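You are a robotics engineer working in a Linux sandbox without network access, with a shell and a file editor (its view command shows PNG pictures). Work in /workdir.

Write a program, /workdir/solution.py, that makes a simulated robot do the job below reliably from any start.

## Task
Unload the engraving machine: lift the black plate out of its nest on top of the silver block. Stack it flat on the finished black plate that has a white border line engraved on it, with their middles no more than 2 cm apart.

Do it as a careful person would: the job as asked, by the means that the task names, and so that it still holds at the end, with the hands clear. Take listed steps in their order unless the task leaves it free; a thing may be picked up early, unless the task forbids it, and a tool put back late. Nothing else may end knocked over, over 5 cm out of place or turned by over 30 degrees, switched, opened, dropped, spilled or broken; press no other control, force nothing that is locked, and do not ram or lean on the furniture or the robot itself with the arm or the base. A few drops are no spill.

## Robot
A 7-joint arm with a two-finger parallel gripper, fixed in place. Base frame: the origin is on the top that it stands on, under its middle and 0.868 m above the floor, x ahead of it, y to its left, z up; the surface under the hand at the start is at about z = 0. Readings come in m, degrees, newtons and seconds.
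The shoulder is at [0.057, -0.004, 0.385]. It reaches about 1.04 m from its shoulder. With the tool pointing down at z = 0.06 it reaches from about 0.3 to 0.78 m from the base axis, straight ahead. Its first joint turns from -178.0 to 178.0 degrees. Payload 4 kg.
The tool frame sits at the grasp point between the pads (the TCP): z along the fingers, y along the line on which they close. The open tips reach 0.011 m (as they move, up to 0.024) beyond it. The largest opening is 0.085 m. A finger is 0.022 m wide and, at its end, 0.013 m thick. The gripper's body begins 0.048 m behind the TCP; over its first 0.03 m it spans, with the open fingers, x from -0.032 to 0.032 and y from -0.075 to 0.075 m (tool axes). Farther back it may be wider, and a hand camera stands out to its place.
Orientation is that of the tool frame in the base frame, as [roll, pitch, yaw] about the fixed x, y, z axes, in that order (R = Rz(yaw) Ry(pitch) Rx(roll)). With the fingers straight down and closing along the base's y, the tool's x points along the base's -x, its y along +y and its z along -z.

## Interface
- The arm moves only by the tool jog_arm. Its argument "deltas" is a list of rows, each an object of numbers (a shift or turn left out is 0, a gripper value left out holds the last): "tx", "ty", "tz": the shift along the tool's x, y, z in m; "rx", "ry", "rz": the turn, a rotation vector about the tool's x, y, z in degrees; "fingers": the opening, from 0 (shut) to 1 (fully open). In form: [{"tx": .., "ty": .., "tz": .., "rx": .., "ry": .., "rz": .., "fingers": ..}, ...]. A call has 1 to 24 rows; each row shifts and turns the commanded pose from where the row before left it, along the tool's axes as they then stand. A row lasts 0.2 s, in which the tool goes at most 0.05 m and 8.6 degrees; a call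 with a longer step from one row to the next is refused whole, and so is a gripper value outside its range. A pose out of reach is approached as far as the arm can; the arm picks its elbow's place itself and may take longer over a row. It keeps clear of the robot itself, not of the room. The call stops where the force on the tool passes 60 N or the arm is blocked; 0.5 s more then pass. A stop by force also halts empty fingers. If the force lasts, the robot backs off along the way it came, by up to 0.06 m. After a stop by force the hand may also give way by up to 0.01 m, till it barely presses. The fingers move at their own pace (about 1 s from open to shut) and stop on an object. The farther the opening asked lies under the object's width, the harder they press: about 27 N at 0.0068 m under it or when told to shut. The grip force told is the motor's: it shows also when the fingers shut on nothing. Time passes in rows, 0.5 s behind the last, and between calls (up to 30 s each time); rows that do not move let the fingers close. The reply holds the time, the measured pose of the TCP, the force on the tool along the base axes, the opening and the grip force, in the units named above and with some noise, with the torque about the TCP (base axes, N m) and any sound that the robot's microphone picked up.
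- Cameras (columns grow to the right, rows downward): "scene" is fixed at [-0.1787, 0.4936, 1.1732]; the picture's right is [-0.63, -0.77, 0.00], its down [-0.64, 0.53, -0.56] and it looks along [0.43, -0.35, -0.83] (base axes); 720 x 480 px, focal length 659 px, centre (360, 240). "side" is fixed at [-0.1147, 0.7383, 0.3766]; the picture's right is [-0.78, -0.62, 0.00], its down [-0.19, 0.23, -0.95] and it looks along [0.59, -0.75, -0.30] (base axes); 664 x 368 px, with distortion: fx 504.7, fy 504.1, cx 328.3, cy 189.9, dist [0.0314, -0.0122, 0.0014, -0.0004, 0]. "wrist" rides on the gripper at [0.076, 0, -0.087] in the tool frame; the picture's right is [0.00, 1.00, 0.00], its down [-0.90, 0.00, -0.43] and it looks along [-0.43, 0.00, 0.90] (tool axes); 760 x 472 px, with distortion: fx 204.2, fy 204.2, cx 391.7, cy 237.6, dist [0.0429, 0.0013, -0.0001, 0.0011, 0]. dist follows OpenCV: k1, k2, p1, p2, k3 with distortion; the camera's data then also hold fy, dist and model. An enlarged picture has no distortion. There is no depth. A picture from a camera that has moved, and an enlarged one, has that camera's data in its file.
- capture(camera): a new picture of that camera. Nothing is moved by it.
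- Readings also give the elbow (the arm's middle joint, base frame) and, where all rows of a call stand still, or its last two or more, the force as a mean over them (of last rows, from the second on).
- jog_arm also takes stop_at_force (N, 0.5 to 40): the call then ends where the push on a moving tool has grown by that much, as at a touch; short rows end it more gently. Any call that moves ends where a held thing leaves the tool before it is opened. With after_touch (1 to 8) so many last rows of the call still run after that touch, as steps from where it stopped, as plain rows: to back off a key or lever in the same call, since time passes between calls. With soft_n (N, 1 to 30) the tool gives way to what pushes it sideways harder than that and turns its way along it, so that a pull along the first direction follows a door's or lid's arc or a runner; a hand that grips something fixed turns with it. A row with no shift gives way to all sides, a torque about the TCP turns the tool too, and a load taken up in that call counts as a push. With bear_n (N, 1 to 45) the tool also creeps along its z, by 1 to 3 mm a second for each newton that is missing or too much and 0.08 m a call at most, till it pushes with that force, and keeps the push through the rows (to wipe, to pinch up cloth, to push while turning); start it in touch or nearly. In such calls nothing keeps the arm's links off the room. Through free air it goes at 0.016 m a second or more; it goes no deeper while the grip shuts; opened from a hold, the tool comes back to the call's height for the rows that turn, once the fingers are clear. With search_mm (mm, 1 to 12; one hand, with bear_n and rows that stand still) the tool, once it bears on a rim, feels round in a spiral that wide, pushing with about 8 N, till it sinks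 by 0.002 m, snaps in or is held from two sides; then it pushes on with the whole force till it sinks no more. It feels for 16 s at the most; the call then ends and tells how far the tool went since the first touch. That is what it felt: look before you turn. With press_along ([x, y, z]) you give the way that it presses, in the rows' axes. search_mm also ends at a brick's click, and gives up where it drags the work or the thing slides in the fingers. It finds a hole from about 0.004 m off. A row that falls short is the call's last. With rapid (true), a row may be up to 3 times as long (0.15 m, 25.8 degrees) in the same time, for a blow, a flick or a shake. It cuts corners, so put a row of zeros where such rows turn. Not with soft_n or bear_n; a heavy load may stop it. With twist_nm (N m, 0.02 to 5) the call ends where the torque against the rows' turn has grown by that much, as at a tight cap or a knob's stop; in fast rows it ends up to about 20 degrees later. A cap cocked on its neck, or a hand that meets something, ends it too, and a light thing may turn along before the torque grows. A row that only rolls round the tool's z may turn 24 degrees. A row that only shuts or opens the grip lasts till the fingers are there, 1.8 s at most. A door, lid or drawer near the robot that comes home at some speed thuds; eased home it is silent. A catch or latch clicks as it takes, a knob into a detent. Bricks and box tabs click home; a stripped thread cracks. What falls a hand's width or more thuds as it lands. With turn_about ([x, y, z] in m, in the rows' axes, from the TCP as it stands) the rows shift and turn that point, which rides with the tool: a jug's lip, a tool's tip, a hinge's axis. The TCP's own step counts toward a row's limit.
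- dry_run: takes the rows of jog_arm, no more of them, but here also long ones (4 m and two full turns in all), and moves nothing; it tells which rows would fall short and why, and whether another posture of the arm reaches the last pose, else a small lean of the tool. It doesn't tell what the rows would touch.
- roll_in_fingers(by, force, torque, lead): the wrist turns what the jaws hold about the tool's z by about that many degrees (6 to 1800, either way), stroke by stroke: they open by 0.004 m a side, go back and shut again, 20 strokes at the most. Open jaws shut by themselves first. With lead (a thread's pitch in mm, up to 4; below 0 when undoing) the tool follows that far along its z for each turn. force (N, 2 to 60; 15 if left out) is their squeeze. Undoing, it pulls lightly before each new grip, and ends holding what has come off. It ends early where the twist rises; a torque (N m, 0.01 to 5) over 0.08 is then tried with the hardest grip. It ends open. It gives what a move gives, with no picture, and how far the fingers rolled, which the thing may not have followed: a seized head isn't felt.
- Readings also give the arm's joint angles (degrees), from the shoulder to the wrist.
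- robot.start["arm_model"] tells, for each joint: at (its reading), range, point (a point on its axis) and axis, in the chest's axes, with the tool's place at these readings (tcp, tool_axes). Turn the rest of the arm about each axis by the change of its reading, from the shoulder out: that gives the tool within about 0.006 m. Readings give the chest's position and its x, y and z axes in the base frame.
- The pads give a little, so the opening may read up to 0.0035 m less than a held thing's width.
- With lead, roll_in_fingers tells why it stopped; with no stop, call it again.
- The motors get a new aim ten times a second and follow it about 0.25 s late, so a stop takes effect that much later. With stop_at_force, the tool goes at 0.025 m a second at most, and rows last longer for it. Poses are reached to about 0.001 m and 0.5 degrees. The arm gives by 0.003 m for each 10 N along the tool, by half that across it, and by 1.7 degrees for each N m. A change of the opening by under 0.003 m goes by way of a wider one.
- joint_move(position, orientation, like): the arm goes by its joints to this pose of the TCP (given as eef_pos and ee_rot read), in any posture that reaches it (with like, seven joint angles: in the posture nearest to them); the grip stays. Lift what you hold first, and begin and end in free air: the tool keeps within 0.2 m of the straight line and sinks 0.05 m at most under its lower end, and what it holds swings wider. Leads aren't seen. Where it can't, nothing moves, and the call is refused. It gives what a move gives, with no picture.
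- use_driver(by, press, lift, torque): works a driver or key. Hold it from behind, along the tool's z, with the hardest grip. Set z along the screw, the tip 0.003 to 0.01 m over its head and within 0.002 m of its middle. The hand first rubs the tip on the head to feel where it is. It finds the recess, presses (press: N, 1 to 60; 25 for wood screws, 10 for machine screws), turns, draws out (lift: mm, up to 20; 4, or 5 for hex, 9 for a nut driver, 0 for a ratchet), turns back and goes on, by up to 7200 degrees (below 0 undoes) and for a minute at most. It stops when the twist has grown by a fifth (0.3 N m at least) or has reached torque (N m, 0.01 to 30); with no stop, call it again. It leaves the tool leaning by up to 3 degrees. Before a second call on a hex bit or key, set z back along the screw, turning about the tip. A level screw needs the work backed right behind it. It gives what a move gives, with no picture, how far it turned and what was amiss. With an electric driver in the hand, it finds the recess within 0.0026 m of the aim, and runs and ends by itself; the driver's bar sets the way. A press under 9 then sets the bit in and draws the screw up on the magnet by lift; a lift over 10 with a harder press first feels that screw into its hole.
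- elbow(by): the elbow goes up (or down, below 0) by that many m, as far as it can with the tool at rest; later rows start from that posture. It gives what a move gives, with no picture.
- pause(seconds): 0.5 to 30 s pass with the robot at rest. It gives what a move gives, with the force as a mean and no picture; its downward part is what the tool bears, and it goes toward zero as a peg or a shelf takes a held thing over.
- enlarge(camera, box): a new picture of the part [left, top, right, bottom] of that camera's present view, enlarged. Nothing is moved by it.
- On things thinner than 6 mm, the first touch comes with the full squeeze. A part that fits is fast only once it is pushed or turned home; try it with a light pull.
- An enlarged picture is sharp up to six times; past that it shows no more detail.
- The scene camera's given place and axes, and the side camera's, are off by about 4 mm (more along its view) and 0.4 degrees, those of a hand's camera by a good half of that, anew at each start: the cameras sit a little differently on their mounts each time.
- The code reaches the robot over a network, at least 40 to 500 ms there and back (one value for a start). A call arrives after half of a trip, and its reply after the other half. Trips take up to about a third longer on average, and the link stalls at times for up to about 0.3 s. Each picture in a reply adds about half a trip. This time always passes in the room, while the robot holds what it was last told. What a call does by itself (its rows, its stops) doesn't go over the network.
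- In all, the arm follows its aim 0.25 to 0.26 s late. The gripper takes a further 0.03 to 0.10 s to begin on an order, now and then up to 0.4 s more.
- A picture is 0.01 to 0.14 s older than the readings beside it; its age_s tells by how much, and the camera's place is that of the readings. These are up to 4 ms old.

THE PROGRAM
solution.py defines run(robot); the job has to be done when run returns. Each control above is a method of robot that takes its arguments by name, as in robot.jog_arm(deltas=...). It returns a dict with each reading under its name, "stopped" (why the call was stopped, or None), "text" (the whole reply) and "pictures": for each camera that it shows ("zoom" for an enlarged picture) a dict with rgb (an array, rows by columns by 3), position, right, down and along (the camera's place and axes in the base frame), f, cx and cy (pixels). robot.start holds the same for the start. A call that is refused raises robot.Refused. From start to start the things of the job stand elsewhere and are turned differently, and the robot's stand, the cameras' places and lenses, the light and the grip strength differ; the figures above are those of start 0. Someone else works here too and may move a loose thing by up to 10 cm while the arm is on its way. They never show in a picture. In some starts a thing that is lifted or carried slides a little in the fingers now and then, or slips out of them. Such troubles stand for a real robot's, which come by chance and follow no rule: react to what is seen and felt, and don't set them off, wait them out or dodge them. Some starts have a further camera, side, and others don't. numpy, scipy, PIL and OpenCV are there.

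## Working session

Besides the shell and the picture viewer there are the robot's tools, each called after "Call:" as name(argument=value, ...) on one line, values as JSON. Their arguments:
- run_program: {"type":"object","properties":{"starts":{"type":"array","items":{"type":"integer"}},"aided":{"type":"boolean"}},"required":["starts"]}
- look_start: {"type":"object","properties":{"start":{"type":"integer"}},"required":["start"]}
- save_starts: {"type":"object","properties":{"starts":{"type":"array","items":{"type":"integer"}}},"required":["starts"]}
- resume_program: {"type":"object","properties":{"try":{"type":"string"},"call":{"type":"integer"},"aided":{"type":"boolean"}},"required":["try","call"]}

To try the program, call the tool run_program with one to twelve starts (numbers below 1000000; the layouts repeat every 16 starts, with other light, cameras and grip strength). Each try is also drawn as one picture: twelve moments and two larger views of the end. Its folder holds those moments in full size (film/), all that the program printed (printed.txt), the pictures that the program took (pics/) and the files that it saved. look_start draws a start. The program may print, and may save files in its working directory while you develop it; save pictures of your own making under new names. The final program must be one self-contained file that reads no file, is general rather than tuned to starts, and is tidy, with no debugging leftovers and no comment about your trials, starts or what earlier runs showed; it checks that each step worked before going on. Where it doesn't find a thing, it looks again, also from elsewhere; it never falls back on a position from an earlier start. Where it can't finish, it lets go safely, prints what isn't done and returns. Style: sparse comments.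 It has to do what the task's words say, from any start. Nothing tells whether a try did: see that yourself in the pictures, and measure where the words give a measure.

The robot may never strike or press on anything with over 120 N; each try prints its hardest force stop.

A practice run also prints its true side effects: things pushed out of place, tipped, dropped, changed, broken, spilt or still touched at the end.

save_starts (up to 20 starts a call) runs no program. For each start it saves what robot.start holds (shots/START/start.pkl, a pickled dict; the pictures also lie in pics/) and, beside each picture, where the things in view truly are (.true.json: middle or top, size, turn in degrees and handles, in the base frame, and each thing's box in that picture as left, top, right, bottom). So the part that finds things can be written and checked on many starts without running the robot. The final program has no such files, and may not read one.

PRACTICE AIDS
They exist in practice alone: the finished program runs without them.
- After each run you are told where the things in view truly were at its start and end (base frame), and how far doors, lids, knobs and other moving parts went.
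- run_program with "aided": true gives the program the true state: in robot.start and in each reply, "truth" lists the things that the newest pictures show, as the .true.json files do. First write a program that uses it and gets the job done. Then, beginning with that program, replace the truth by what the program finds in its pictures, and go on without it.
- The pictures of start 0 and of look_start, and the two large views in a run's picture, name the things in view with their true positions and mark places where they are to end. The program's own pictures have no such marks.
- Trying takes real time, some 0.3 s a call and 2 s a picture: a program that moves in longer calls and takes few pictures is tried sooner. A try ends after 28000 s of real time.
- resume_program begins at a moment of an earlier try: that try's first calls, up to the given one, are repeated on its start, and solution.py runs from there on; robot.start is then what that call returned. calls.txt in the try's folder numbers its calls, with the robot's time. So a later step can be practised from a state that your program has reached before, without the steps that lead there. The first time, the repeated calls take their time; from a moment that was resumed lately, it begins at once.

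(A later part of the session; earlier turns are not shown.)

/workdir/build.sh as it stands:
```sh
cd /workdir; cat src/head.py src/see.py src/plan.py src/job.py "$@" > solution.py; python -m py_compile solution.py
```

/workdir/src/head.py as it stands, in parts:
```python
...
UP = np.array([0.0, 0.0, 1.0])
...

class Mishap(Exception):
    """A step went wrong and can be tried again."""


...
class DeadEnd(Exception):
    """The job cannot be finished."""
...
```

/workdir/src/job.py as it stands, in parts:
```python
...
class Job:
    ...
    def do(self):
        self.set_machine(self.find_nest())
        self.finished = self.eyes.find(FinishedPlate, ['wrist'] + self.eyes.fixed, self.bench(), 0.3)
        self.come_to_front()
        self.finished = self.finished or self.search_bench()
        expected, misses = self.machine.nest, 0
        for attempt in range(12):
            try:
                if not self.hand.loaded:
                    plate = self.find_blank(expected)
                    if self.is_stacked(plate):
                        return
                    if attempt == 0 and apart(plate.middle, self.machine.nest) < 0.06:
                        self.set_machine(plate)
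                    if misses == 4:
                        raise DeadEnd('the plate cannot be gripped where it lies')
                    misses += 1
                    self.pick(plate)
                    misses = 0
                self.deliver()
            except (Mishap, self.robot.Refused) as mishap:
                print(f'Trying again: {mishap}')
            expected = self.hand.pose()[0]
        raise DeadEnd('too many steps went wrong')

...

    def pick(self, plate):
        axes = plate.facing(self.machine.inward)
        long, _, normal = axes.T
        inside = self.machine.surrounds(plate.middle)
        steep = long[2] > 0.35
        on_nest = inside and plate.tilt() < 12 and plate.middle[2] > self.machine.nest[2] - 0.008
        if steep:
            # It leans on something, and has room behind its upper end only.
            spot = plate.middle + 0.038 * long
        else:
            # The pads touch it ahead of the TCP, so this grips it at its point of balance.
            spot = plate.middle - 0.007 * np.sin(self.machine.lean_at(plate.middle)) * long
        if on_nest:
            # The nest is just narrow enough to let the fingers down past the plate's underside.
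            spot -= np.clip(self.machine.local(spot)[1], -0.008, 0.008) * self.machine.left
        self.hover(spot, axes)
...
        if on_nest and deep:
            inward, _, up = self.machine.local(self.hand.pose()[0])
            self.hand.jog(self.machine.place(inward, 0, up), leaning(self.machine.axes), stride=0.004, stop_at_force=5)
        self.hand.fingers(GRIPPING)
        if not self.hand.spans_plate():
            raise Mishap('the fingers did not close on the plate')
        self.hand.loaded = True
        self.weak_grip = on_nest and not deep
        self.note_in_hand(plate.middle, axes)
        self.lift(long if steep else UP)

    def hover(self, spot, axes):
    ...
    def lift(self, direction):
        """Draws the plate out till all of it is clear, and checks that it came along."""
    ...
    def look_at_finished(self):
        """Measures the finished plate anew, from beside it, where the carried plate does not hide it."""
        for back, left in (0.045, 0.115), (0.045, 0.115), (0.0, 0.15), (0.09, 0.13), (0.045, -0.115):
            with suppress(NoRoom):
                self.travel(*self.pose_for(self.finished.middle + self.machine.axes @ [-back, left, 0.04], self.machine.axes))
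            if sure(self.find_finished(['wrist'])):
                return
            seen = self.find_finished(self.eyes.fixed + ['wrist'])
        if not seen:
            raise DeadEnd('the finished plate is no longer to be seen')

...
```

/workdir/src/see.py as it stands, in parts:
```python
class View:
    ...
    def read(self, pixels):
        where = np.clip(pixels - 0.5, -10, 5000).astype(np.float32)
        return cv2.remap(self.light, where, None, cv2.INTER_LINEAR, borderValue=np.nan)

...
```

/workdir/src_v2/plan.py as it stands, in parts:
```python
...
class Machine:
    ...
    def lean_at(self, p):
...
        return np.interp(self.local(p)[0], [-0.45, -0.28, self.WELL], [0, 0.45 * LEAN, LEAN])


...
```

```bash
cd /workdir; python - <<'E'
p='src/job.py'; s=open(p).read()
s=s.replace("""        self.lift(long if steep else UP)
""","""        self.lift(long if long[2] > 0.6 else UP)
""")
s=s.replace("""        steep = long[2] > 0.35
""","")
s=s.replace("        if steep:\n","        if long[2] > 0.35:\n")
s=s.replace("def pick(self, plate):","def pick(self, plate, offset):")
s=s.replace("spot = plate.middle - 0.007 * np.sin(self.machine.lean_at(plate.middle)) * long","spot = plate.middle + (offset - 0.007 * np.sin(self.machine.lean_at(plate.middle))) * long")
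s=s.replace("so this grips it at its point of balance.","so with no offset this is its point of balance.")
s=s.replace("""                    if misses == 4:
                        raise DeadEnd('the plate cannot be gripped where it lies')
                    misses += 1
                    self.pick(plate)
                    misses = 0
""","""                    if not offsets:
                        raise DeadEnd('the plate cannot be gripped where it lies')
                    self.pick(plate, offsets.pop(0))
                    offsets = list(GRIP_OFFSETS)
""")
s=s.replace("expected, misses = self.machine.nest, 0","expected, offsets = self.machine.nest, list(GRIP_OFFSETS)")
s=s.replace("(0.0, 0.15), (0.09, 0.13), (0.045, -0.115)","(0.0, 0.15), (0.055, 0.16), (0.045, -0.115)")
open(p,'w').write(s)
p='src/head.py'; s=open(p).read()
s=s.replace("""

class Mishap""","""
# Where along the plate one try after another grips it.
GRIP_OFFSETS = 0.0, 0.0, 0.0, 0.025, -0.025


class Mishap""",1)
open(p,'w').write(s)
E
sed -n '/^class Job/,$p' src/job.py; awk 'length>120{print FILENAME": "FNR": "length}' src/head.py src/see.py src/plan.py src/job.py
```

```text
class Job:
    def __init__(self, robot):
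        self.robot, self.hand, self.eyes, self.arm = robot, Hand(robot), Eyes(robot), Arm(robot.start)
        self.machine = self.planner = None
        self.finished = None  # the finished plate, as last seen
        self.in_hand = None   # the blank plate, in the tool's frame
        self.weak_grip = False

    def do(self):
        self.set_machine(self.find_nest())
        self.finished = self.eyes.find(FinishedPlate, ['wrist'] + self.eyes.fixed, self.bench(), 0.3)
        self.come_to_front()
        self.finished = self.finished or self.search_bench()
        expected, offsets = self.machine.nest, list(GRIP_OFFSETS)
        for attempt in range(12):
            try:
                if not self.hand.loaded:
                    plate = self.find_blank(expected)
                    if self.is_stacked(plate):
                        return
                    if attempt == 0 and apart(plate.middle, self.machine.nest) < 0.06:
                        self.set_machine(plate)
                    if not offsets:
                        raise DeadEnd('the plate cannot be gripped where it lies')
                    self.pick(plate, offsets.pop(0))
                    offsets = list(GRIP_OFFSETS)
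                self.deliver()
            except (Mishap, self.robot.Refused) as mishap:
                print(f'Trying again: {mishap}')
            expected = self.hand.pose()[0]
        raise DeadEnd('too many steps went wrong')

    def set_machine(self, plate):
        self.machine = Machine(plate)
        self.planner = Planner(self.arm, self.machine)

    def bench(self):
        return self.machine.place(-0.5, -0.1, TRAY_HEIGHT)

    def travel(self, position, rotation):
        """Goes there in a straight line, after rising to its height if need be."""
        p, R = self.hand.pose()
        if position[2] > p[2] + 0.015:
            self.hand.shift((position[2] - p[2]) * UP)
        poses = poses_between(self.hand.pose(), (position, rotation))
        for posture, pose in zip(self.planner.along(poses, self.hand.posture()), poses):
            self.hand.swing(posture, *pose)

    def come_to_front(self):
        front = self.machine.place(-0.42, -0.08, 0.15), leaning(self.machine.axes)
        onward = poses_between(front, (self.machine.nest + 0.05 * UP, front[1]))
        path = self.planner.between(self.hand.posture(), self.planner.along([front] + onward)[0])
        for posture, position, rotation in zip(path, *self.arm.forward(path)[2:]):
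            self.hand.swing(posture, position, rotation)

    def face(self, point, back=0.125):
        """Puts the hand where its camera sees a plate at this point whole, beyond the fingers."""
        position = point - back * self.machine.inward
        position[2] = max(point[2] + 0.06, 0.08)
        if np.linalg.norm(position - self.hand.pose()[0]) > 0.025:
            with suppress(NoRoom):
                self.travel(position, leaning(self.machine.axes))

    def find_nest(self):
        plate = None
        for draw_in in 0, 0.05, 0.05, 0.05:
            if draw_in:
                # The arm may hide the nest. Toward its own column is the one way known to be free.
                outward = (self.hand.pose()[0] - self.arm.points[0]) * [1, 1, 0]
                span = np.linalg.norm(outward)
                self.hand.fingers(0.0)
                self.hand.shift(-np.clip(span - 0.29, 0, draw_in) * outward / span - 0.02 * UP, stop_at_force=8)
            seen = self.eyes.find(Plate, self.eyes.fixed + ['wrist'], np.array([0.6, 0, NEST_HEIGHT]), 0.45, steepest=4)
            plate = best([plate, seen])
            if sure(plate):
                break
        if not plate:
            raise DeadEnd('no plate is to be seen in the nest')
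        return plate

    def search_bench(self):
        for left in 0, 0.15, -0.08:
            self.face(self.bench() + left * self.machine.left + 0.06 * UP, back=0.2)
            plate = self.eyes.find(FinishedPlate, ['wrist'] + self.eyes.fixed, self.bench(), 0.35)
            if plate:
                return plate
        raise DeadEnd('the finished plate is not to be seen')

    def find_blank(self, expected):
        """Looks at the nest, the stack and the bench between them, first where the plate is expected."""
        self.hand.fingers(OPEN)
        places = [self.machine.nest, self.finished.middle + THICKNESS * UP, self.machine.place(-0.38, -0.03, THICKNESS)]
        places.sort(key=lambda place: apart(place, expected) - 0.15 * self.machine.surrounds(place))
        for back, cameras in (0.125, ['wrist']), (0.19, ['wrist'] + self.eyes.fixed):
            for place in places:
                self.face(place, back)
                plate = self.eyes.find(Plate, cameras, place, 0.15, self.machine.axes)
                if not sure(plate) and self.machine.surrounds(place):
                    fallen = self.eyes.find(FallenPlate, ['wrist'], self.machine.place(-0.04, 0, 0), 0.15)
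                    plate = fallen if sure(fallen) else plate
                if plate:
                    self.face(plate.middle)
                    plate = self.eyes.confirm('wrist', self.eyes.view('wrist'), plate)
                if plate:
                    return plate
        raise DeadEnd('the blank plate is not to be seen anywhere within reach')

    def find_finished(self, cameras):
        seen = self.eyes.find(FinishedPlate, cameras, self.finished.middle, 0.16, self.finished.axes)
        self.finished = seen or self.finished
        return seen

    def is_stacked(self, plate):
        if self.machine.surrounds(plate.middle):
            return False
        self.find_finished(['wrist'])
        return apart(plate.middle, self.finished.middle) < 0.015 and plate.tilt() < 3

    def pick(self, plate, offset):
        axes = plate.facing(self.machine.inward)
        long, _, normal = axes.T
        inside = self.machine.surrounds(plate.middle)
        on_nest = inside and plate.tilt() < 12 and plate.middle[2] > self.machine.nest[2] - 0.008
        if long[2] > 0.35:
            # It leans on something, and has room behind its upper end only.
            spot = plate.middle + 0.038 * long
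        else:
            # The pads touch it ahead of the TCP, so with no offset this is its point of balance.
            spot = plate.middle + (offset - 0.007 * np.sin(self.machine.lean_at(plate.middle))) * long
        if on_nest:
            # The nest is just narrow enough to let the fingers down past the plate's underside.
            spot -= np.clip(self.machine.local(spot)[1], -0.008, 0.008) * self.machine.left
        self.hover(spot, axes)
        deep = self.straddle(spot, normal, 0.029 if on_nest else 0.016 if inside else 0.0085) > 0.012
        if on_nest and deep:
            inward, _, up = self.machine.local(self.hand.pose()[0])
            self.hand.jog(self.machine.place(inward, 0, up), leaning(self.machine.axes), stride=0.004, stop_at_force=5)
        self.hand.fingers(GRIPPING)
        if not self.hand.spans_plate():
            raise Mishap('the fingers did not close on the plate')
        self.hand.loaded = True
        self.weak_grip = on_nest and not deep
        self.note_in_hand(plate.middle, axes)
        self.lift(long if long[2] > 0.6 else UP)

    def hover(self, spot, axes):
        """Brings the hand over a spot on a plate, at the least lean that has room."""
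        slope = np.arcsin(axes[2, 0])
        least = self.machine.lean_at(spot) + np.clip(slope, 0, LEAN / 2) - slope
        for more in 0, 0.14, 0.28:
            with suppress(NoRoom):
                return self.travel(spot + 0.045 * axes[:, 2], leaning(axes, least + more))
        raise NoRoom('the arm has no room to grip the plate')

    def straddle(self, spot, normal, limit):
        """Lowers the open fingers beside a plate till they touch, and leaves them room to shut. Tells how deep they grip."""
        rotation = self.hand.pose()[1]
        tips, shut_tips = lowest_tip(rotation, normal, OPEN), lowest_tip(rotation, normal, GRIPPING)
        self.hand.jog(spot + (tips + 0.002) * normal, stride=0.005, stop_at_force=4)
        self.hand.touch(-(limit + 0.002) * normal)
        reached = (spot - self.hand.pose()[0]) @ normal + tips
        depth = reached - max(0.001, 0.18 * reached)
        self.hand.jog(spot + (shut_tips - depth) * normal)
        return depth

    def lift(self, direction):
        """Draws the plate out till all of it is clear, and checks that it came along."""
        lowest = self.carried().points(Plate.OUTLINE[0])[:, 2].min()
        caught = self.hand.touch(max(0.02, 0.04 - lowest) / direction[2] * direction, force=15, stride=0.005)
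        expected, seen = self.carried(), self.eyes.gripped(self.carried())
        if caught or seen and expected.middle[2] - seen.middle[2] > 0.012:
            self.put_down()
            raise Mishap('the plate did not come up with the fingers')

    def note_in_hand(self, middle, axes):
        """The pads have centred the plate and turned its long sides parallel to them."""
        p, R = self.hand.pose()
        long = axes[:, 0] @ R * [1, 0, 1]
        long /= np.linalg.norm(long)
        self.in_hand = Plate((middle - p) @ R * [1, 0, 1], np.c_[long, [0, -1, 0], np.cross(long, [0, -1, 0])])

    def carried(self):
        p, R = self.hand.pose()
        return Plate(p + R @ self.in_hand.middle, R @ self.in_hand.axes)

    def pose_for(self, middle, axes):
        """The tool pose that brings the carried plate there, with the fingertips no lower than its underside would be."""
        rotation = axes @ self.in_hand.axes.T
        position = middle - rotation @ self.in_hand.middle
        position[2] = max(position[2], middle[2] - THICKNESS + lowest_tip(rotation, UP, GRIPPING))
        return position, rotation

    def deliver(self):
        if self.weak_grip:
            # A shallow grip is too weak for crossing the machine's open well; the nest allows a deep one.
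            self.place(self.machine.nest, self.machine.axes)
        else:
            self.leave_machine()
            self.look_at_finished()
            self.place(self.finished.middle + THICKNESS * UP, self.finished.facing(self.machine.inward))

    def leave_machine(self):
        if self.machine.surrounds(self.hand.pose()[0]):
            doorway = self.machine.place(self.machine.DOORWAY, 0, self.hand.pose()[0][2])
            self.hand.jog(doorway, leaning(self.machine.axes), stride=0.028)

    def look_at_finished(self):
        """Measures the finished plate anew, from beside it, where the carried plate does not hide it."""
        for back, left in (0.045, 0.115), (0.045, 0.115), (0.0, 0.15), (0.055, 0.16), (0.045, -0.115):
            with suppress(NoRoom):
                self.travel(*self.pose_for(self.finished.middle + self.machine.axes @ [-back, left, 0.04], self.machine.axes))
            if sure(self.find_finished(['wrist'])):
                return
            seen = self.find_finished(self.eyes.fixed + ['wrist'])
        if not seen:
            raise DeadEnd('the finished plate is no longer to be seen')

    def place(self, middle, axes):
        self.travel(*self.pose_for(middle + 0.028 * UP, axes))
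        seen = self.eyes.gripped(self.carried())
        if seen:
            self.note_in_hand(seen.middle, seen.axes)
        position, rotation = self.pose_for(middle, axes)
        self.hand.jog(position + 0.012 * UP, rotation, stride=0.005, stop_at_force=5)
        self.hand.jog(position + 0.01 * UP, rotation)
        self.put_down()

    def put_down(self):
        """Lowers the hand till it or the plate touches, and only then opens it."""
        while not self.hand.touch(-0.019 * UP):
            if self.hand.pose()[0][2] < 0.01:
                raise Mishap('there is nothing under the plate')
        self.hand.shift(0.001 * UP)
        self.hand.fingers(OPEN)
        self.hand.shift(0.04 * UP)

    def let_go(self):
        """Leaves a carried plate in the nest or on the bench."""
        if self.hand.loaded:
            if apart(self.carried().middle, self.machine.nest) > 0.02:
                self.leave_machine()
            self.put_down()


def run(robot):
    job = Job(robot)
    try:
        job.do()
        print('Done: the plate lies on the finished plate.')
    except (DeadEnd, Mishap, robot.Refused) as reason:
        print(f'Not done: the plate is not stacked on the finished plate, because {reason}.')
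        try:
            job.let_go()
        except (Mishap, robot.Refused) as mishap:
            print(f'It could not be put down either: {mishap}.')
src/see.py: 50: 127
src/see.py: 76: 126
src/plan.py: 131: 125
src/plan.py: 143: 121
src/plan.py: 191: 123
src/job.py: 212: 125
src/job.py: 243: 122
src/job.py: 267: 126
```

```bash
cd /workdir; cat build.sh; wc -l src/*.py; cat src/head.py; cat -n src/see.py
```

```text
cd /workdir; cat src/head.py src/see.py src/plan.py src/job.py "$@" > solution.py; python -m py_compile solution.py
   73 src/aided.py
   73 src/aided2.py
   67 src/aided3.py
   59 src/arm.py
   20 src/devdrop.py
   20 src/devdrop_cases.py
   44 src/devlog.py
    6 src/devnoside.py
   23 src/devresume.py
   77 src/fit.py
   63 src/head.py
  311 src/job.py
  199 src/plan.py
  269 src/see.py
 1304 total
"""Lifts the blank plate out of the engraving machine's nest and stacks it on the finished plate."""

from contextlib import suppress

import cv2
import numpy as np
from scipy.optimize import least_squares, minimize
from scipy.spatial.transform import Rotation as Rot, Slerp

UP = np.array([0.0, 0.0, 1.0])

# A plate: half sizes of its black face and of the engraved line, its width and its thickness.
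FACE = np.array([0.0588, 0.0288])
BORDER = np.array([0.0485, 0.021])
WIDTH, THICKNESS = 0.06, 0.007

# Heights at which the faces are looked for; the true ones are then measured.
NEST_HEIGHT, TRAY_HEIGHT = 0.056, 0.011

# The tool leans forward to pass under the door.
LEAN = np.radians(45)

# The fingers' opening, and how far their tips then reach beyond the TCP.
OPEN, GRIPPING = 1.0, 0.56
TIPS = {OPEN: 0.011, GRIPPING: 0.0194}

# Where along the plate one try after another grips it.
GRIP_OFFSETS = 0.0, 0.0, 0.0, 0.025, -0.025


class Mishap(Exception):
    """A step went wrong and can be tried again."""


class NoRoom(Mishap):
    """The arm cannot get to a pose without touching something."""


class DeadEnd(Exception):
    """The job cannot be finished."""


def tool_pose(reply):
    return np.array(reply['eef_pos']), Rot.from_euler('xyz', reply['ee_rot'], degrees=True).as_matrix()


def turned(rotvec):
    return Rot.from_rotvec(rotvec).as_matrix()


def leaning(axes, lean=LEAN):
    """The tool's axes for gripping across something with these axes (forward, left, up)."""
    s, c = np.sin(lean), np.cos(lean)
    return axes @ np.array([[c, 0, s], [0, -1, 0], [s, 0, -c]])


def lowest_tip(rotation, normal, opening):
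    """How far the fingers' corners reach past the TCP toward a face with this normal."""
    return np.abs(normal @ rotation) @ [0.011, 0, TIPS[opening]]


def apart(a, b):
    return np.linalg.norm((a - b)[:2])
     1	
     2	
     3	class View:
     4	    """A picture as log brightness, with its camera."""
     5	
     6	    def __init__(self, picture):
     7	        self.position = np.array(picture['position'])
     8	        self.axes = np.array([picture['right'], picture['down'], picture['along']])
     9	        self.focal = np.array([picture['f'], picture.get('fy', picture['f'])])
    10	        self.middle = np.array([picture['cx'], picture['cy']])
    11	        self.dist = picture.get('dist', np.zeros(5))
    12	        self.size = np.array(picture['rgb'].shape[1::-1])
    13	        self.light = cv2.GaussianBlur(np.log(picture['rgb'].mean(2, dtype=np.float32) + 20), (0, 0), 0.7)
    14	
    15	    def project(self, points):
    16	        k1, k2, p1, p2, k3 = self.dist
    17	        local = (points - self.position) @ self.axes.T
    18	        xy = local[..., :2] / np.maximum(local[..., 2:], 1e-4)
    19	        r2 = np.minimum((xy ** 2).sum(-1, keepdims=True), 6)
    20	        scale = 1 + r2 * (k1 + r2 * (k2 + r2 * k3)) + 2 * (xy @ [p2, p1])[..., None]
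    21	        return (xy * scale + r2 * [p2, p1]) * self.focal + self.middle
    22	
    23	    def read(self, pixels):
    24	        where = np.clip(pixels - 0.5, -10, 5000).astype(np.float32)
    25	        return cv2.remap(self.light, where, None, cv2.INTER_LINEAR, borderValue=np.nan)
    26	
    27	    def box_round(self, points):
    28	        pixels = self.project(points)
    29	        low, high = pixels.min(0), pixels.max(0)
    30	        size = self.size * np.clip(1.4 * ((high - low) / self.size).max(), 0.2, 0.9)
    31	        corner = np.clip((low + high - size) / 2, 0, self.size - size)
    32	        return [int(x) for x in (*corner, *(corner + size))]
    33	
    34	    def rectangles(self, around, reach, count):
    35	        """The likeliest level, plate-sized rectangles with a smooth inside, at the height of a point."""
    36	        step, grain = 0.002, 0.03
    37	        n = int((reach + FACE[0]) / step)
    38	        grid = around + step * np.stack(np.meshgrid(np.arange(-n, n + 1), np.arange(-n, n + 1), 0), -1)[:, :, 0]
    39	        flat = cv2.GaussianBlur(self.read(self.project(grid)), (0, 0), 0.7)
    40	        gx, gy = (np.nan_to_num(cv2.Sobel(flat, -1, *order, scale=1 / 8)) for order in ((1, 0), (0, 1)))
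    41	        energy = gx ** 2 + gy ** 2 + grain ** 2
    42	        busy = np.where(np.isnan(flat), 1, 1 - grain ** 2 / energy).astype(np.float32)
    43	        a, b = np.round(FACE / step).astype(int)
    44	        best, yaws = np.full(flat.shape, -1, np.float32), np.zeros(flat.shape)
    45	        canvas = (int(2.83 * n),) * 2
    46	        for yaw in np.arange(0, 180, 4.0):
    47	            turn = cv2.getRotationMatrix2D((n, n), yaw, 1) + [0, 0, canvas[0] // 2 - n]
    48	            c, s = turn[0, :2]
    49	            sides = []
    50	            for slope, length, shift, axis in (c * gx + s * gy, (1, 2 * b - 4), a, 1), (c * gy - s * gx, (2 * a - 4, 1), b, 0):
    51	                edge = cv2.warpAffine((slope * np.abs(slope) / energy).astype(np.float32), turn, canvas)
    52	                for sign in 1, -1:
    53	                    # Glare can make the face brighter than its ground, so a fall counts half as much as a rise.
    54	                    rise = cv2.dilate(np.maximum(sign * edge, -0.5 * sign * edge), np.ones((1, 3) if axis else (3, 1)))
    55	                    sides.append(np.roll(cv2.blur(rise, length), -sign * shift, axis))
    56	            inside = cv2.blur(cv2.warpAffine(busy, turn, canvas, borderValue=1), (2 * a - 15, 2 * b - 15))
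    57	            score = np.mean(np.sqrt(np.maximum(sides, 0)), 0) ** 2 - 0.7 * inside
    58	            score = cv2.warpAffine(score, turn, flat.shape, flags=cv2.WARP_INVERSE_MAP)
    59	            yaws[score > best] = np.radians(yaw)
    60	            best = np.maximum(best, score)
    61	        peaks = np.argwhere((best == cv2.dilate(best, np.ones((15, 15)))) & (best > 0.2))
    62	        peaks = sorted(map(tuple, peaks), key=lambda k: -best[k])[:count]
    63	        return [(grid[k], turned(yaws[k] * UP)) for k in peaks]
    64	
    65	    def patches(self, around, reach):
    66	        """Smooth four-sided patches near a point, each as the plate that would look so, however it leans."""
    67	        slope = np.hypot(*np.gradient(self.light))
    68	        corners = np.r_[FACE - 0.002, 0] * [(1, 1, 0), (1, -1, 0), (-1, -1, 0), (-1, 1, 0)]
    69	        lens = np.c_[np.diag(np.r_[self.focal, 0])[:, :2], np.r_[self.middle - 0.5, 1]]
    70	        for limit in 0.02, 0.035, 0.06:
    71	            for patch in cv2.findContours(np.uint8(slope < limit), cv2.RETR_LIST, cv2.CHAIN_APPROX_SIMPLE)[0]:
    72	                hull = cv2.convexHull(patch)
    73	                if len(hull) < 5 or cv2.contourArea(patch) < max(800, 0.8 * cv2.contourArea(hull)):
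    74	                    continue
    75	                quad = cv2.approxPolyN(hull, 4).reshape(4, 2).astype(float)
    76	                fits = [cv2.solvePnPGeneric(corners, np.roll(quad, k, 0), lens, np.array(self.dist), flags=cv2.SOLVEPNP_SQPNP)
    77	                        for k in (0, 1)]
    78	                count, turn, shift, miss = min(fits, key=lambda fit: fit[3][0, 0] if fit[0] else np.inf)
    79	                if count and miss[0, 0] < 3:
    80	                    middle, axes = self.position + shift[0][:, 0] @ self.axes, self.axes.T @ turned(turn[0][:, 0])
    81	                    if np.linalg.norm(middle - around) < reach:
    82	                        yield middle, axes
    83	
    84	
    85	def rounded_rectangle(half, radius, beyond=-1.0):
    86	    """Points round it, and their outward normals, from a place along its length on."""
    87	    a, b = half - radius
    88	    quarter = [(s, b, np.pi / 2) for s in np.linspace(0.002, a, 14)] + [(a, s, 0) for s in np.linspace(0.002, b, 9)]
    89	    x, y, angle = np.array(quarter + [(a, b, s) for s in np.radians([37, 45, 53])]).T
    90	    normals = np.c_[np.cos(angle), np.sin(angle), 0 * x]
    91	    points = np.c_[x, y, 0 * x] + radius * normals
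    92	    mirrors = [(1, 1, 0), (-1, 1, 0), (-1, -1, 0), (1, -1, 0)]
    93	    points, normals = np.vstack([points * m for m in mirrors]), np.vstack([normals * m for m in mirrors])
    94	    return points[points[:, 0] > beyond], normals[points[:, 0] > beyond]
    95	
    96	
    97	class Plate:
    98	    """The blank plate's top face: its middle, and its axes (long, short, up) as columns."""
    99	
   100	    OUTLINE = rounded_rectangle(FACE, 0.005)
   101	    LINE = rounded_rectangle(BORDER, 0.006)
   102	
   103	    # How far a guess's shifts and turns may be off, and how far from its outline an edge is sought.
   104	    LEEWAY = np.array([0.05, 0.05, 0.012, 0.15, 0.15, 0.3])
   105	    WIDEST = 0.016
   106	
   107	    def __init__(self, middle, axes):
   108	        self.middle, self.axes = middle, axes
   109	        self.outline_seen = self.line_seen = self.smooth = 0.0
   110	
   111	    @classmethod
   112	    def guesses(cls, view, around, reach):
   113	        return [cls(*pose) for pose in view.rectangles(around, reach, 4)]
   114	
   115	    def points(self, local):
   116	        return self.middle + local @ self.axes.T
   117	
   118	    def moved(self, by):
   119	        return type(self)(self.points(by[:3]), self.axes @ turned(by[3:]))
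   120	
   121	    def tilt(self):
   122	        return np.degrees(np.arccos(min(self.axes[2, 2], 1)))
   123	
   124	    def facing(self, forward):
   125	        """Its axes, with the long one on the side of this direction and a slight tilt taken as none."""
   126	        axes = self.axes if self.axes[:, 0] @ forward > 0 else self.axes * [-1, -1, 1]
   127	        return axes if self.tilt() > 3 else turned(np.arctan2(axes[1, 0], axes[0, 0]) * UP)
   128	
   129	    def likeness(self):
   130	        return self.outline_seen if self.line_seen < 0.15 and self.smooth > 0.96 else 0
   131	
   132	    def edges(self, view, inside, outside):
   133	        """Where the brightness first steps on the way out across the outline, in pixels from it."""
   134	        points, normals = self.OUTLINE
   135	        at = view.project(self.points(points))
   136	        along = view.project(self.points(points + 1e-3 * np.cross(UP, normals))) - at
   137	        along /= np.linalg.norm(along, axis=1, keepdims=True) + 1e-9
   138	        across = along[:, ::-1] * [1, -1]
   139	        scale = ((view.project(self.points(points + 1e-3 * normals)) - at) * across).sum(1, keepdims=True) / 1e-3
   140	        across, scale = across * np.sign(scale), np.abs(scale)
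   141	        t = np.arange(-62, 62.1, 0.5)
   142	        line = at[:, None] + t[:, None] * across[:, None]
   143	        profile = np.mean([view.read(line + s * along[:, None]) for s in (-1.5, 0, 1.5)], 0)
   144	        rise = np.nan_to_num(np.roll(profile, -2, 1) - np.roll(profile, 2, 1))
   145	        step = np.abs(rise)
   146	        before, after = np.roll(step, 1, 1), np.roll(step, -1, 1)
   147	        window = (t > -np.clip(inside * scale, 2, 60)) & (t < np.clip(outside * scale, 2, 60))
   148	        strongest = (step * window).max(1, keepdims=True)
   149	        peaks = window & (step >= before) & (step > after) & (step > np.maximum(0.05, 0.2 * strongest))
   150	        first = np.arange(len(at)), peaks.argmax(1)
   151	        offset = t[first[1]] + 0.25 * (after - before)[first] / np.maximum((2 * step - before - after)[first], 1e-6)
   152	        return at, across, np.where(peaks.any(1), offset, np.nan), scale[:, 0], rise[first]
   153	
   154	    def fitted(self, view):
   155	        """The plate laid on the picture's edges."""
   156	        by = np.zeros(6)
   157	        for window in np.geomspace(self.WIDEST, 0.0015, 6):
   158	            at, across, offset, scale, _ = self.moved(by).edges(view, window, window)
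   159	            seen = np.isfinite(offset)
   160	            soft = np.maximum(0.7, 0.25 * window * scale[seen])
   161	
   162	            def misfit(x):
   163	                miss = ((view.project(self.moved(x).points(self.OUTLINE[0])) - at) * across).sum(1)[seen] - offset[seen]
   164	                return np.r_[np.sign(miss) * soft * np.sqrt(np.log1p((miss / soft) ** 2)), 1.5 * x / self.LEEWAY]
   165	
   166	            by = least_squares(misfit, by, x_scale=self.LEEWAY, max_nfev=15).x
   167	        plate = self.moved(by)
   168	        plate.judge(view)
   169	        return plate
   170	
   171	    def judge(self, view):
   172	        """Notes the shares of the outline and of the engraved line that show, and of the face that is smooth."""
   173	        _, _, offset, scale, rise = self.edges(view, 0.005, 0.002)
   174	        shown = np.abs(np.nan_to_num(offset, nan=99)) < np.maximum(0.8, 0.0005 * scale)
   175	        self.outline_seen = np.mean(shown * np.where(rise > 0, 1, 0.7))
   176	        points, normals = self.LINE
   177	        crossings = points[:, None] + np.linspace(-0.0035, 0.0035, 15)[:, None] * normals[:, None]
   178	        profile = view.read(view.project(self.points(crossings)))
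   179	        self.line_seen = np.mean(profile[:, 4:11].max(1) - profile[:, [0, -1]].max(1) > 0.06)
   180	        along = np.arange(max(self.OUTLINE[0][:, 0].min(), -0.042), 0.043, 0.002)
   181	        grid = np.stack(np.meshgrid(along, np.linspace(-0.016, 0.016, 17), 0), -1)[:, :, 0]
   182	        face = view.read(view.project(self.points(grid)))
   183	        self.smooth = np.mean(np.abs(cv2.Laplacian(face, -1))[1:-1, 1:-1] < 0.15)
   184	
   185	
   186	class FinishedPlate(Plate):
   187	    """It lies level, and the plain field within its engraved line serves as its outline."""
   188	
   189	    OUTLINE = rounded_rectangle(BORDER - 0.0007, 0.005)
   190	    LEEWAY = np.array([0.05, 0.05, 0.012, 0.003, 0.003, 0.3])
   191	
   192	    def likeness(self):
   193	        return min(self.outline_seen, self.line_seen)
   194	
   195	
   196	class FallenPlate(Plate):
   197	    """It may lean any way, and its lower end may be hidden."""
   198	
   199	    OUTLINE = rounded_rectangle(FACE, 0.005, beyond=-0.01)
   200	    LEEWAY = np.array([0.03, 0.03, 0.03, 0.5, 0.5, 0.3])
   201	    WIDEST = 0.006
   202	
   203	    @classmethod
   204	    def guesses(cls, view, around, reach):
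   205	        plates = [cls(middle, axes if axes[2, 0] > 0 else axes * [-1, -1, 1]).fitted(view)
   206	                  for middle, axes in view.patches(around, reach) if axes[2, 2] > 0.15]
   207	        return sorted(plates, key=cls.likeness, reverse=True)[:2]
   208	
   209	
   210	class GrippedPlate(Plate):
   211	    """It can only slide and swing between the pads, and only its far end shows."""
   212	
   213	    OUTLINE = rounded_rectangle(FACE, 0.005, beyond=0.01)
   214	    LEEWAY = np.array([0.02, 0.004, 0.02, 0.02, 0.4, 0.03])
   215	    WIDEST = 0.006
   216	
   217	
   218	def best(plates):
   219	    return max(filter(None, plates), key=lambda plate: plate.likeness(), default=None)
   220	
   221	
   222	def sure(plate):
   223	    return plate is not None and plate.likeness() > 0.85
   224	
   225	
   226	class Eyes:
   227	    def __init__(self, robot):
   228	        self.robot = robot
   229	        self.fixed = [camera for camera in ('scene', 'side') if camera in robot.start['pictures']]
   230	
   231	    def view(self, camera):
   232	        return View(self.robot.capture(camera=camera)['pictures'][camera])
   233	
   234	    def close_up(self, camera, view, plate):
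   235	        box = view.box_round(plate.points(Plate.OUTLINE[0]))
   236	        return View(self.robot.enlarge(camera=camera, box=box)['pictures']['zoom'])
   237	
   238	    def confirm(self, camera, view, guess):
   239	        """The guess as measured in an enlarged picture, or None if no such plate is there."""
   240	        plate = guess.fitted(self.close_up(camera, view, guess))
   241	        if plate.likeness() < 0.62 or abs(plate.middle[2] - guess.middle[2]) > 0.025:
   242	            return None
   243	        if camera in self.fixed:
   244	            # From afar, the expected height tells the range better than the plate's size does.
   245	            ray = plate.middle - view.position
   246	            plate.middle = view.position + ray * (guess.middle[2] - view.position[2]) / ray[2]
   247	        return plate
   248	
   249	    def find(self, kind, cameras, around, reach, axes=None, steepest=90):
   250	        """The plate of this kind that these cameras show best near a point, or None. Axes tell how it lay there."""
   251	        found = None
   252	        for camera in cameras:
   253	            view = self.view(camera)
   254	            for guess in ([] if axes is None else [kind(around, axes)]) + kind.guesses(view, around, reach):
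   255	                plate = self.confirm(camera, view, guess)
   256	                if plate and plate.tilt() < steepest:
   257	                    found = best([found, plate])
   258	                if sure(found):
   259	                    return found
   260	        return found
   261	
   262	    def gripped(self, expected):
   263	        """The plate between the fingers, which may have sunk or swung there, or None."""
   264	        guess = GrippedPlate(expected.middle, expected.axes)
   265	        view = self.close_up('wrist', self.view('wrist'), guess)
   266	        starts = [(0, 0), (0.005, -0.3), (0.005, 0.3), (0.018, 0)]
   267	        fits = [guess.moved(np.array([0, 0, -sunk, 0, swung, 0])).fitted(view) for sunk, swung in starts]
   268	        plate = max(fits, key=lambda fit: fit.outline_seen)
   269	        return plate if plate.outline_seen > 0.7 else None
```

```bash
cd /workdir; cat -n src/plan.py
```

```text
     1	
     2	
     3	class Arm:
     4	    """The arm's kinematics, for many postures at once."""
     5	
     6	    def __init__(self, start):
     7	        model = start['arm_model']
     8	        self.at = np.radians(model['at'])
     9	        self.low, self.high = np.radians(model['range']).T
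    10	        self.points = np.array(model['point']) + start['chest position']
    11	        self.axes = np.array(model['axis']) / np.linalg.norm(model['axis'], axis=1, keepdims=True)
    12	        self.tcp, self.rot = tool_pose(start)
    13	        self.upper = np.linalg.norm(self.points[3] - self.points[1])
    14	        self.fore = np.linalg.norm(self.points[5] - self.points[3])
    15	        self.hand = np.linalg.norm(self.tcp - self.points[5])
    16	
    17	    def forward(self, q):
    18	        """The joints' places and axes, and the tool's place and axes."""
    19	        R, t = np.tile(np.eye(3), (len(q), 1, 1)), np.zeros((len(q), 3))
    20	        points, axes = [], []
    21	        for j in range(7):
    22	            points.append(R @ self.points[j] + t)
    23	            axes.append(R @ self.axes[j])
    24	            R = R @ turned(np.outer(q[:, j] - self.at[j], self.axes[j]))
    25	            t = points[-1] - R @ self.points[j]
    26	        return np.stack(points, 1), np.stack(axes, 1), R @ self.tcp + t, R @ self.rot
    27	
    28	    def postures(self, p, R, rolls):
    29	        """One posture at a tool pose for each roll of the upper arm, and whether it reaches."""
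    30	        d = p - self.hand * R[:, 2] - self.points[1]
    31	        span = np.clip(np.linalg.norm(d), 0.2, self.upper + self.fore - 0.002)
    32	        bend = np.arccos((span ** 2 - self.upper ** 2 - self.fore ** 2) / (2 * self.upper * self.fore))
    33	        off = np.arcsin(self.fore * np.sin(bend) / span)
    34	        q = np.zeros((len(rolls), 7))
    35	        q[:, 0] = np.arctan2(d[1], d[0]) + off * np.sin(rolls)
    36	        q[:, 1] = np.arctan2(np.hypot(d[0], d[1]), d[2]) - off * np.cos(rolls)
    37	        q[:, 2], q[:, 3], q[:, 4], q[:, 5] = rolls, bend, -0.8 * rolls, 1.0
    38	        for _ in range(25):
    39	            points, axes, at, rot = self.forward(q)
    40	            miss = np.c_[p - at, 0.3 * Rot.from_matrix(R @ rot.transpose(0, 2, 1)).as_rotvec()]
    41	            J = np.concatenate([np.cross(axes, at[:, None] - points), 0.3 * axes], 2)
    42	            J[:, 2] = 0
    43	            step = (J @ np.linalg.solve(J.transpose(0, 2, 1) @ J + 1e-4 * np.eye(6), miss[..., None]))[..., 0]
    44	            q += step / np.maximum(1, np.abs(step).max(1, keepdims=True) / 0.5)
    45	            flip = q[:, 5] < 0
    46	            q[flip, 4:] = q[flip, 4:] * [1, -1, 1] + [np.pi, 0, np.pi]
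    47	            q = (q + np.pi) % (2 * np.pi) - np.pi
    48	        return q, (np.abs(miss).max(1) < 5e-4) & (q > self.low + 0.05).all(1) & (q < self.high - 0.05).all(1)
    49	
    50	
    51	class Machine:
    52	    """The machine's shape about its nest, in axes that point into it, to its left and up."""
    53	
    54	    BOXES = np.array([
    55	        [[-0.32, -0.36, 0.446], [-0.28, 0.6, 2.0]],       # raised door
    56	        [[-0.367, -0.22, 0.49], [-0.3, 0.035, 0.51]],     # its handle
    57	        [[-0.33, -0.358, 0.0], [0.7, -0.322, 2.0]],       # post and side wall
    58	        [[-0.28, -0.33, 0.22], [-0.235, -0.235, 0.365]],  # mirror
    59	        [[0.09, -0.02, 0.15], [0.5, 0.32, 1.0]],          # spindle head
    60	        [[-0.65, 0.22, 0.0], [-0.4, 0.45, 0.38]],         # pendant
    61	        [[0.01, -1.2, 0.0], [0.3, -0.36, 2.0]]])          # control panel
    62	    DOORWAY, WELL = -0.35, -0.2
    63	
    64	    def __init__(self, plate):
    65	        self.nest = plate.middle
    66	        long = plate.axes[:, 0] * np.sign(plate.axes[:2, 0] @ self.nest[:2])
    67	        self.axes = turned(np.arctan2(long[1], long[0]) * UP)
    68	        self.inward, self.left = self.axes.T[:2]
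    69	
    70	    def local(self, p):
    71	        return (p - self.nest * [1, 1, 0]) @ self.axes
    72	
    73	    def place(self, inward, left, up):
    74	        return self.nest * [1, 1, 0] + self.axes @ [inward, left, up]
    75	
    76	    def surrounds(self, p):
    77	        return self.local(p)[0] > self.WELL
    78	
    79	    def lean_at(self, p):
    80	        """The most upright hand that has room under the door."""
    81	        return np.interp(self.local(p)[0], [-0.45, -0.28, self.WELL], [0, 0.45 * LEAN, LEAN])
    82	
    83	
    84	def box_distance(points, boxes):
    85	    d = np.maximum(boxes[:, 0] - points[..., None, :], points[..., None, :] - boxes[:, 1])
    86	    return np.linalg.norm(np.maximum(d, 0), axis=-1) + np.minimum(d.max(-1), 0)
    87	
    88	
    89	def poses_between(a, b, stride=0.07):
    90	    """Evenly spaced tool poses after the first one, up to the second."""
    91	    ends = Rot.from_matrix([a[1], b[1]])
    92	    n = max(1, int(np.ceil(max(np.linalg.norm(b[0] - a[0]) / stride, (ends[0].inv() * ends[1]).magnitude() / 0.2))))
    93	    shares = np.linspace(0, 1, n + 1)[1:]
    94	    return [(a[0] + s * (b[0] - a[0]), R) for s, R in zip(shares, Slerp([0, 1], ends)(shares).as_matrix())]
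    95	
    96	
    97	class Planner:
    98	    """Chooses postures that keep the links off the machine and off the robot's own stand."""
    99	
   100	    HAND = np.array([[0.076, 0, -0.087, 0.028], [0.06, 0.025, -0.165, 0.03], [0.06, -0.025, -0.165, 0.03],
   101	                     [0, 0.05, -0.06, 0.028], [0, -0.05, -0.06, 0.028], [-0.05, 0, -0.125, 0.03],
   102	                     [0, 0.048, -0.01, 0.016], [0, -0.048, -0.01, 0.016]])
   103	    STAND = np.array([[[-0.11, -0.165, 0.0], [0.125, 0.2, 0.095]], [[-0.1, 0.08, 0.8], [0.0, 0.25, 0.95]]])
   104	    MAST = np.array([-0.06, 0.165])
   105	    ROLLS = np.radians(np.arange(-20, 116, 5))
   106	
   107	    def __init__(self, arm, machine):
   108	        self.arm, self.machine = arm, machine
   109	        # In the machine the elbow keeps one roll: the least that leaves room all the way from doorway to nest.
   110	        room = np.full(len(self.ROLLS), 0.04)
   111	        for inward in np.linspace(machine.DOORWAY, 0, 8):
   112	            q, ok = arm.postures(machine.place(inward, 0, machine.nest[2] + 0.06), leaning(machine.axes), self.ROLLS)
   113	            room = np.minimum(room, np.where(ok, self.gaps(q)[:, :-1].min(1), -1))
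   114	        self.inner_roll = self.ROLLS[(room - 0.02 * self.ROLLS).argmax()]
   115	
   116	    def gaps(self, q):
   117	        """Free distance round each posture, one column for each obstacle; the last is the bench."""
   118	        joints, axes, tcp, rot = self.arm.forward(q)
   119	        links = [(joints[:, 1], joints[:, 3], 0.055, 0.055, 9), (joints[:, 3], joints[:, 5], 0.052, 0.045, 8),
   120	                 (joints[:, 5], tcp - 0.075 * rot[:, :, 2], 0.045, 0.045, 7)]
   121	        balls = [(a + s * (b - a), ra + s * (rb - ra)) for a, b, ra, rb, n in links for s in np.linspace(0, 1, n)]
   122	        balls += [(joints[:, j] + s * axes[:, j], r) for j, s, r in
   123	                  [(3, 0.03, 0.052), (3, -0.03, 0.052), (5, 0.025, 0.042), (5, -0.025, 0.042)]]
   124	        balls += [(tcp + rot @ part[:3], part[3]) for part in self.HAND]
   125	        centres, radii = np.stack([c for c, _ in balls], 1), np.array([r for _, r in balls])
   126	        column = centres - self.arm.points[0]
   127	        column[..., 2] = np.maximum(centres[..., 2] - self.arm.points[1, 2], 0)
   128	        column = np.linalg.norm(column, axis=-1) - 0.05
   129	        column[:, :9] = 1
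   130	        mast = np.linalg.norm(centres[..., :2] - self.MAST, axis=-1) - 0.028
   131	        d = np.concatenate([box_distance(self.machine.local(centres), self.machine.BOXES), box_distance(centres, self.STAND),
   132	                            np.stack([column, mast, centres[..., 2] - 0.06], -1)], -1)
   133	        return (d - radii[:, None]).min(1)
   134	
   135	    @staticmethod
   136	    def crowding(gaps):
   137	        return (np.maximum(0.08 - gaps, 0) ** 3).sum(-1) / 0.04 ** 3
   138	
   139	    def effort(self, before, after):
   140	        """The cost of a joint move for all pairs of postures, by its length and by how far the tool strays halfway."""
   141	        step = after[:, None] - before
   142	        halfway = self.arm.forward((before + step / 2).reshape(-1, 7))[2].reshape(len(after), -1, 3)
   143	        stray = np.linalg.norm(halfway - (self.arm.forward(before)[2] + self.arm.forward(after)[2][:, None]) / 2, axis=2)
   144	        allowed = (stray < 0.03) & (np.abs(step[..., 2]) < 0.55) & (np.abs(step).max(2) < 2.5)
   145	        return np.where(allowed, 2 * (step ** 2).sum(2) + (stray / 0.015) ** 2, np.inf)
   146	
   147	    def along(self, poses, now=None):
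   148	        """Postures for a row of tool poses, with the elbow swung smoothly to where there is most room."""
   149	        trail, total = [], np.zeros(1)
   150	        before = None if now is None else now[None]
   151	        for p, R in poses:
   152	            q, ok = self.arm.postures(p, R, self.ROLLS)
   153	            gaps = self.gaps(q)[:, :-1]
   154	            cost = self.crowding(gaps) + 3 * np.maximum(0.5 - q[:, 5], 0)
   155	            if self.machine.local(p)[0] > self.machine.DOORWAY / 2:
   156	                cost += 300 * (self.ROLLS - self.inner_roll) ** 2
   157	            options = total + (np.zeros((len(q), 1)) if before is None else self.effort(before, q))
   158	            trail.append((q, options.argmin(1)))
   159	            total, before = options.min(1) + np.where(ok & (gaps.min(1) > 0.01), cost, np.inf), q
   160	        if not np.isfinite(total.min()):
   161	            raise NoRoom('the arm has no room to get there')
   162	        k, path = total.argmin(), []
   163	        for q, parent in reversed(trail):
   164	            path.append(q[k])
   165	            k = parent[k]
   166	        return path[::-1]
   167	
   168	    def between(self, a, b):
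   169	        """A joint path between far-apart postures, bent away from obstacles like an elastic band."""
   170	        share = np.linspace(0, 1, 7)[1:, None]
   171	        at_ends = self.gaps(np.array([a, b])).min(0)
   172	
   173	        def sample(corners):
   174	            nodes = np.concatenate([np.tile(a, (len(corners), 1, 1)), corners, np.tile(b, (len(corners), 1, 1))], 1)
   175	            legs = np.diff(nodes, axis=1)
   176	            q = np.concatenate([nodes[:, :1] + 0.04 * legs[:, :1],
   177	                                (nodes[:, :-1, None] + share * legs[:, :, None]).reshape(len(corners), -1, 7)], 1)
   178	            gaps = self.gaps(q.reshape(-1, 7)).reshape(*q.shape[:2], -1)
   179	            return q, gaps, self.crowding(gaps).mean(1) + 0.2 * (legs ** 2).sum((1, 2))
   180	
   181	        def slope(x):
   182	            cost = sample(np.vstack([x, x + 1e-4 * np.eye(len(x))]).reshape(len(x) + 1, -1, 7))[2]
   183	            return cost[0], (cost[1:] - cost[0]) / 1e-4
   184	
   185	        straight = np.linspace(a, b, 7)[1:-1]
   186	        tucked = straight.copy()
   187	        tucked[:4, 1:6] = [-0.1, 0.3, 2.4, 0, 0.9]
   188	        bounds = np.tile(np.c_[self.arm.low + 0.06, self.arm.high - 0.06], (len(straight), 1))
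   189	        paths = []
   190	        for guess in straight, tucked, (straight + tucked) / 2:
   191	            corners = minimize(slope, guess.ravel(), jac=True, method='L-BFGS-B', bounds=bounds, options={'maxiter': 60}).x
   192	            q, gaps, _ = sample(corners.reshape(1, -1, 7))
   193	            paths.append(((gaps[0] - np.minimum(at_ends - 0.002, 0.02)).min(), q[0, 6::6]))
   194	            if paths[-1][0] > 0:
   195	                break
   196	        spare, path = max(paths, key=lambda option: option[0])
   197	        if spare > -0.008:
   198	            return path
   199	        raise NoRoom('the arm has no free way to the front of the machine')
```

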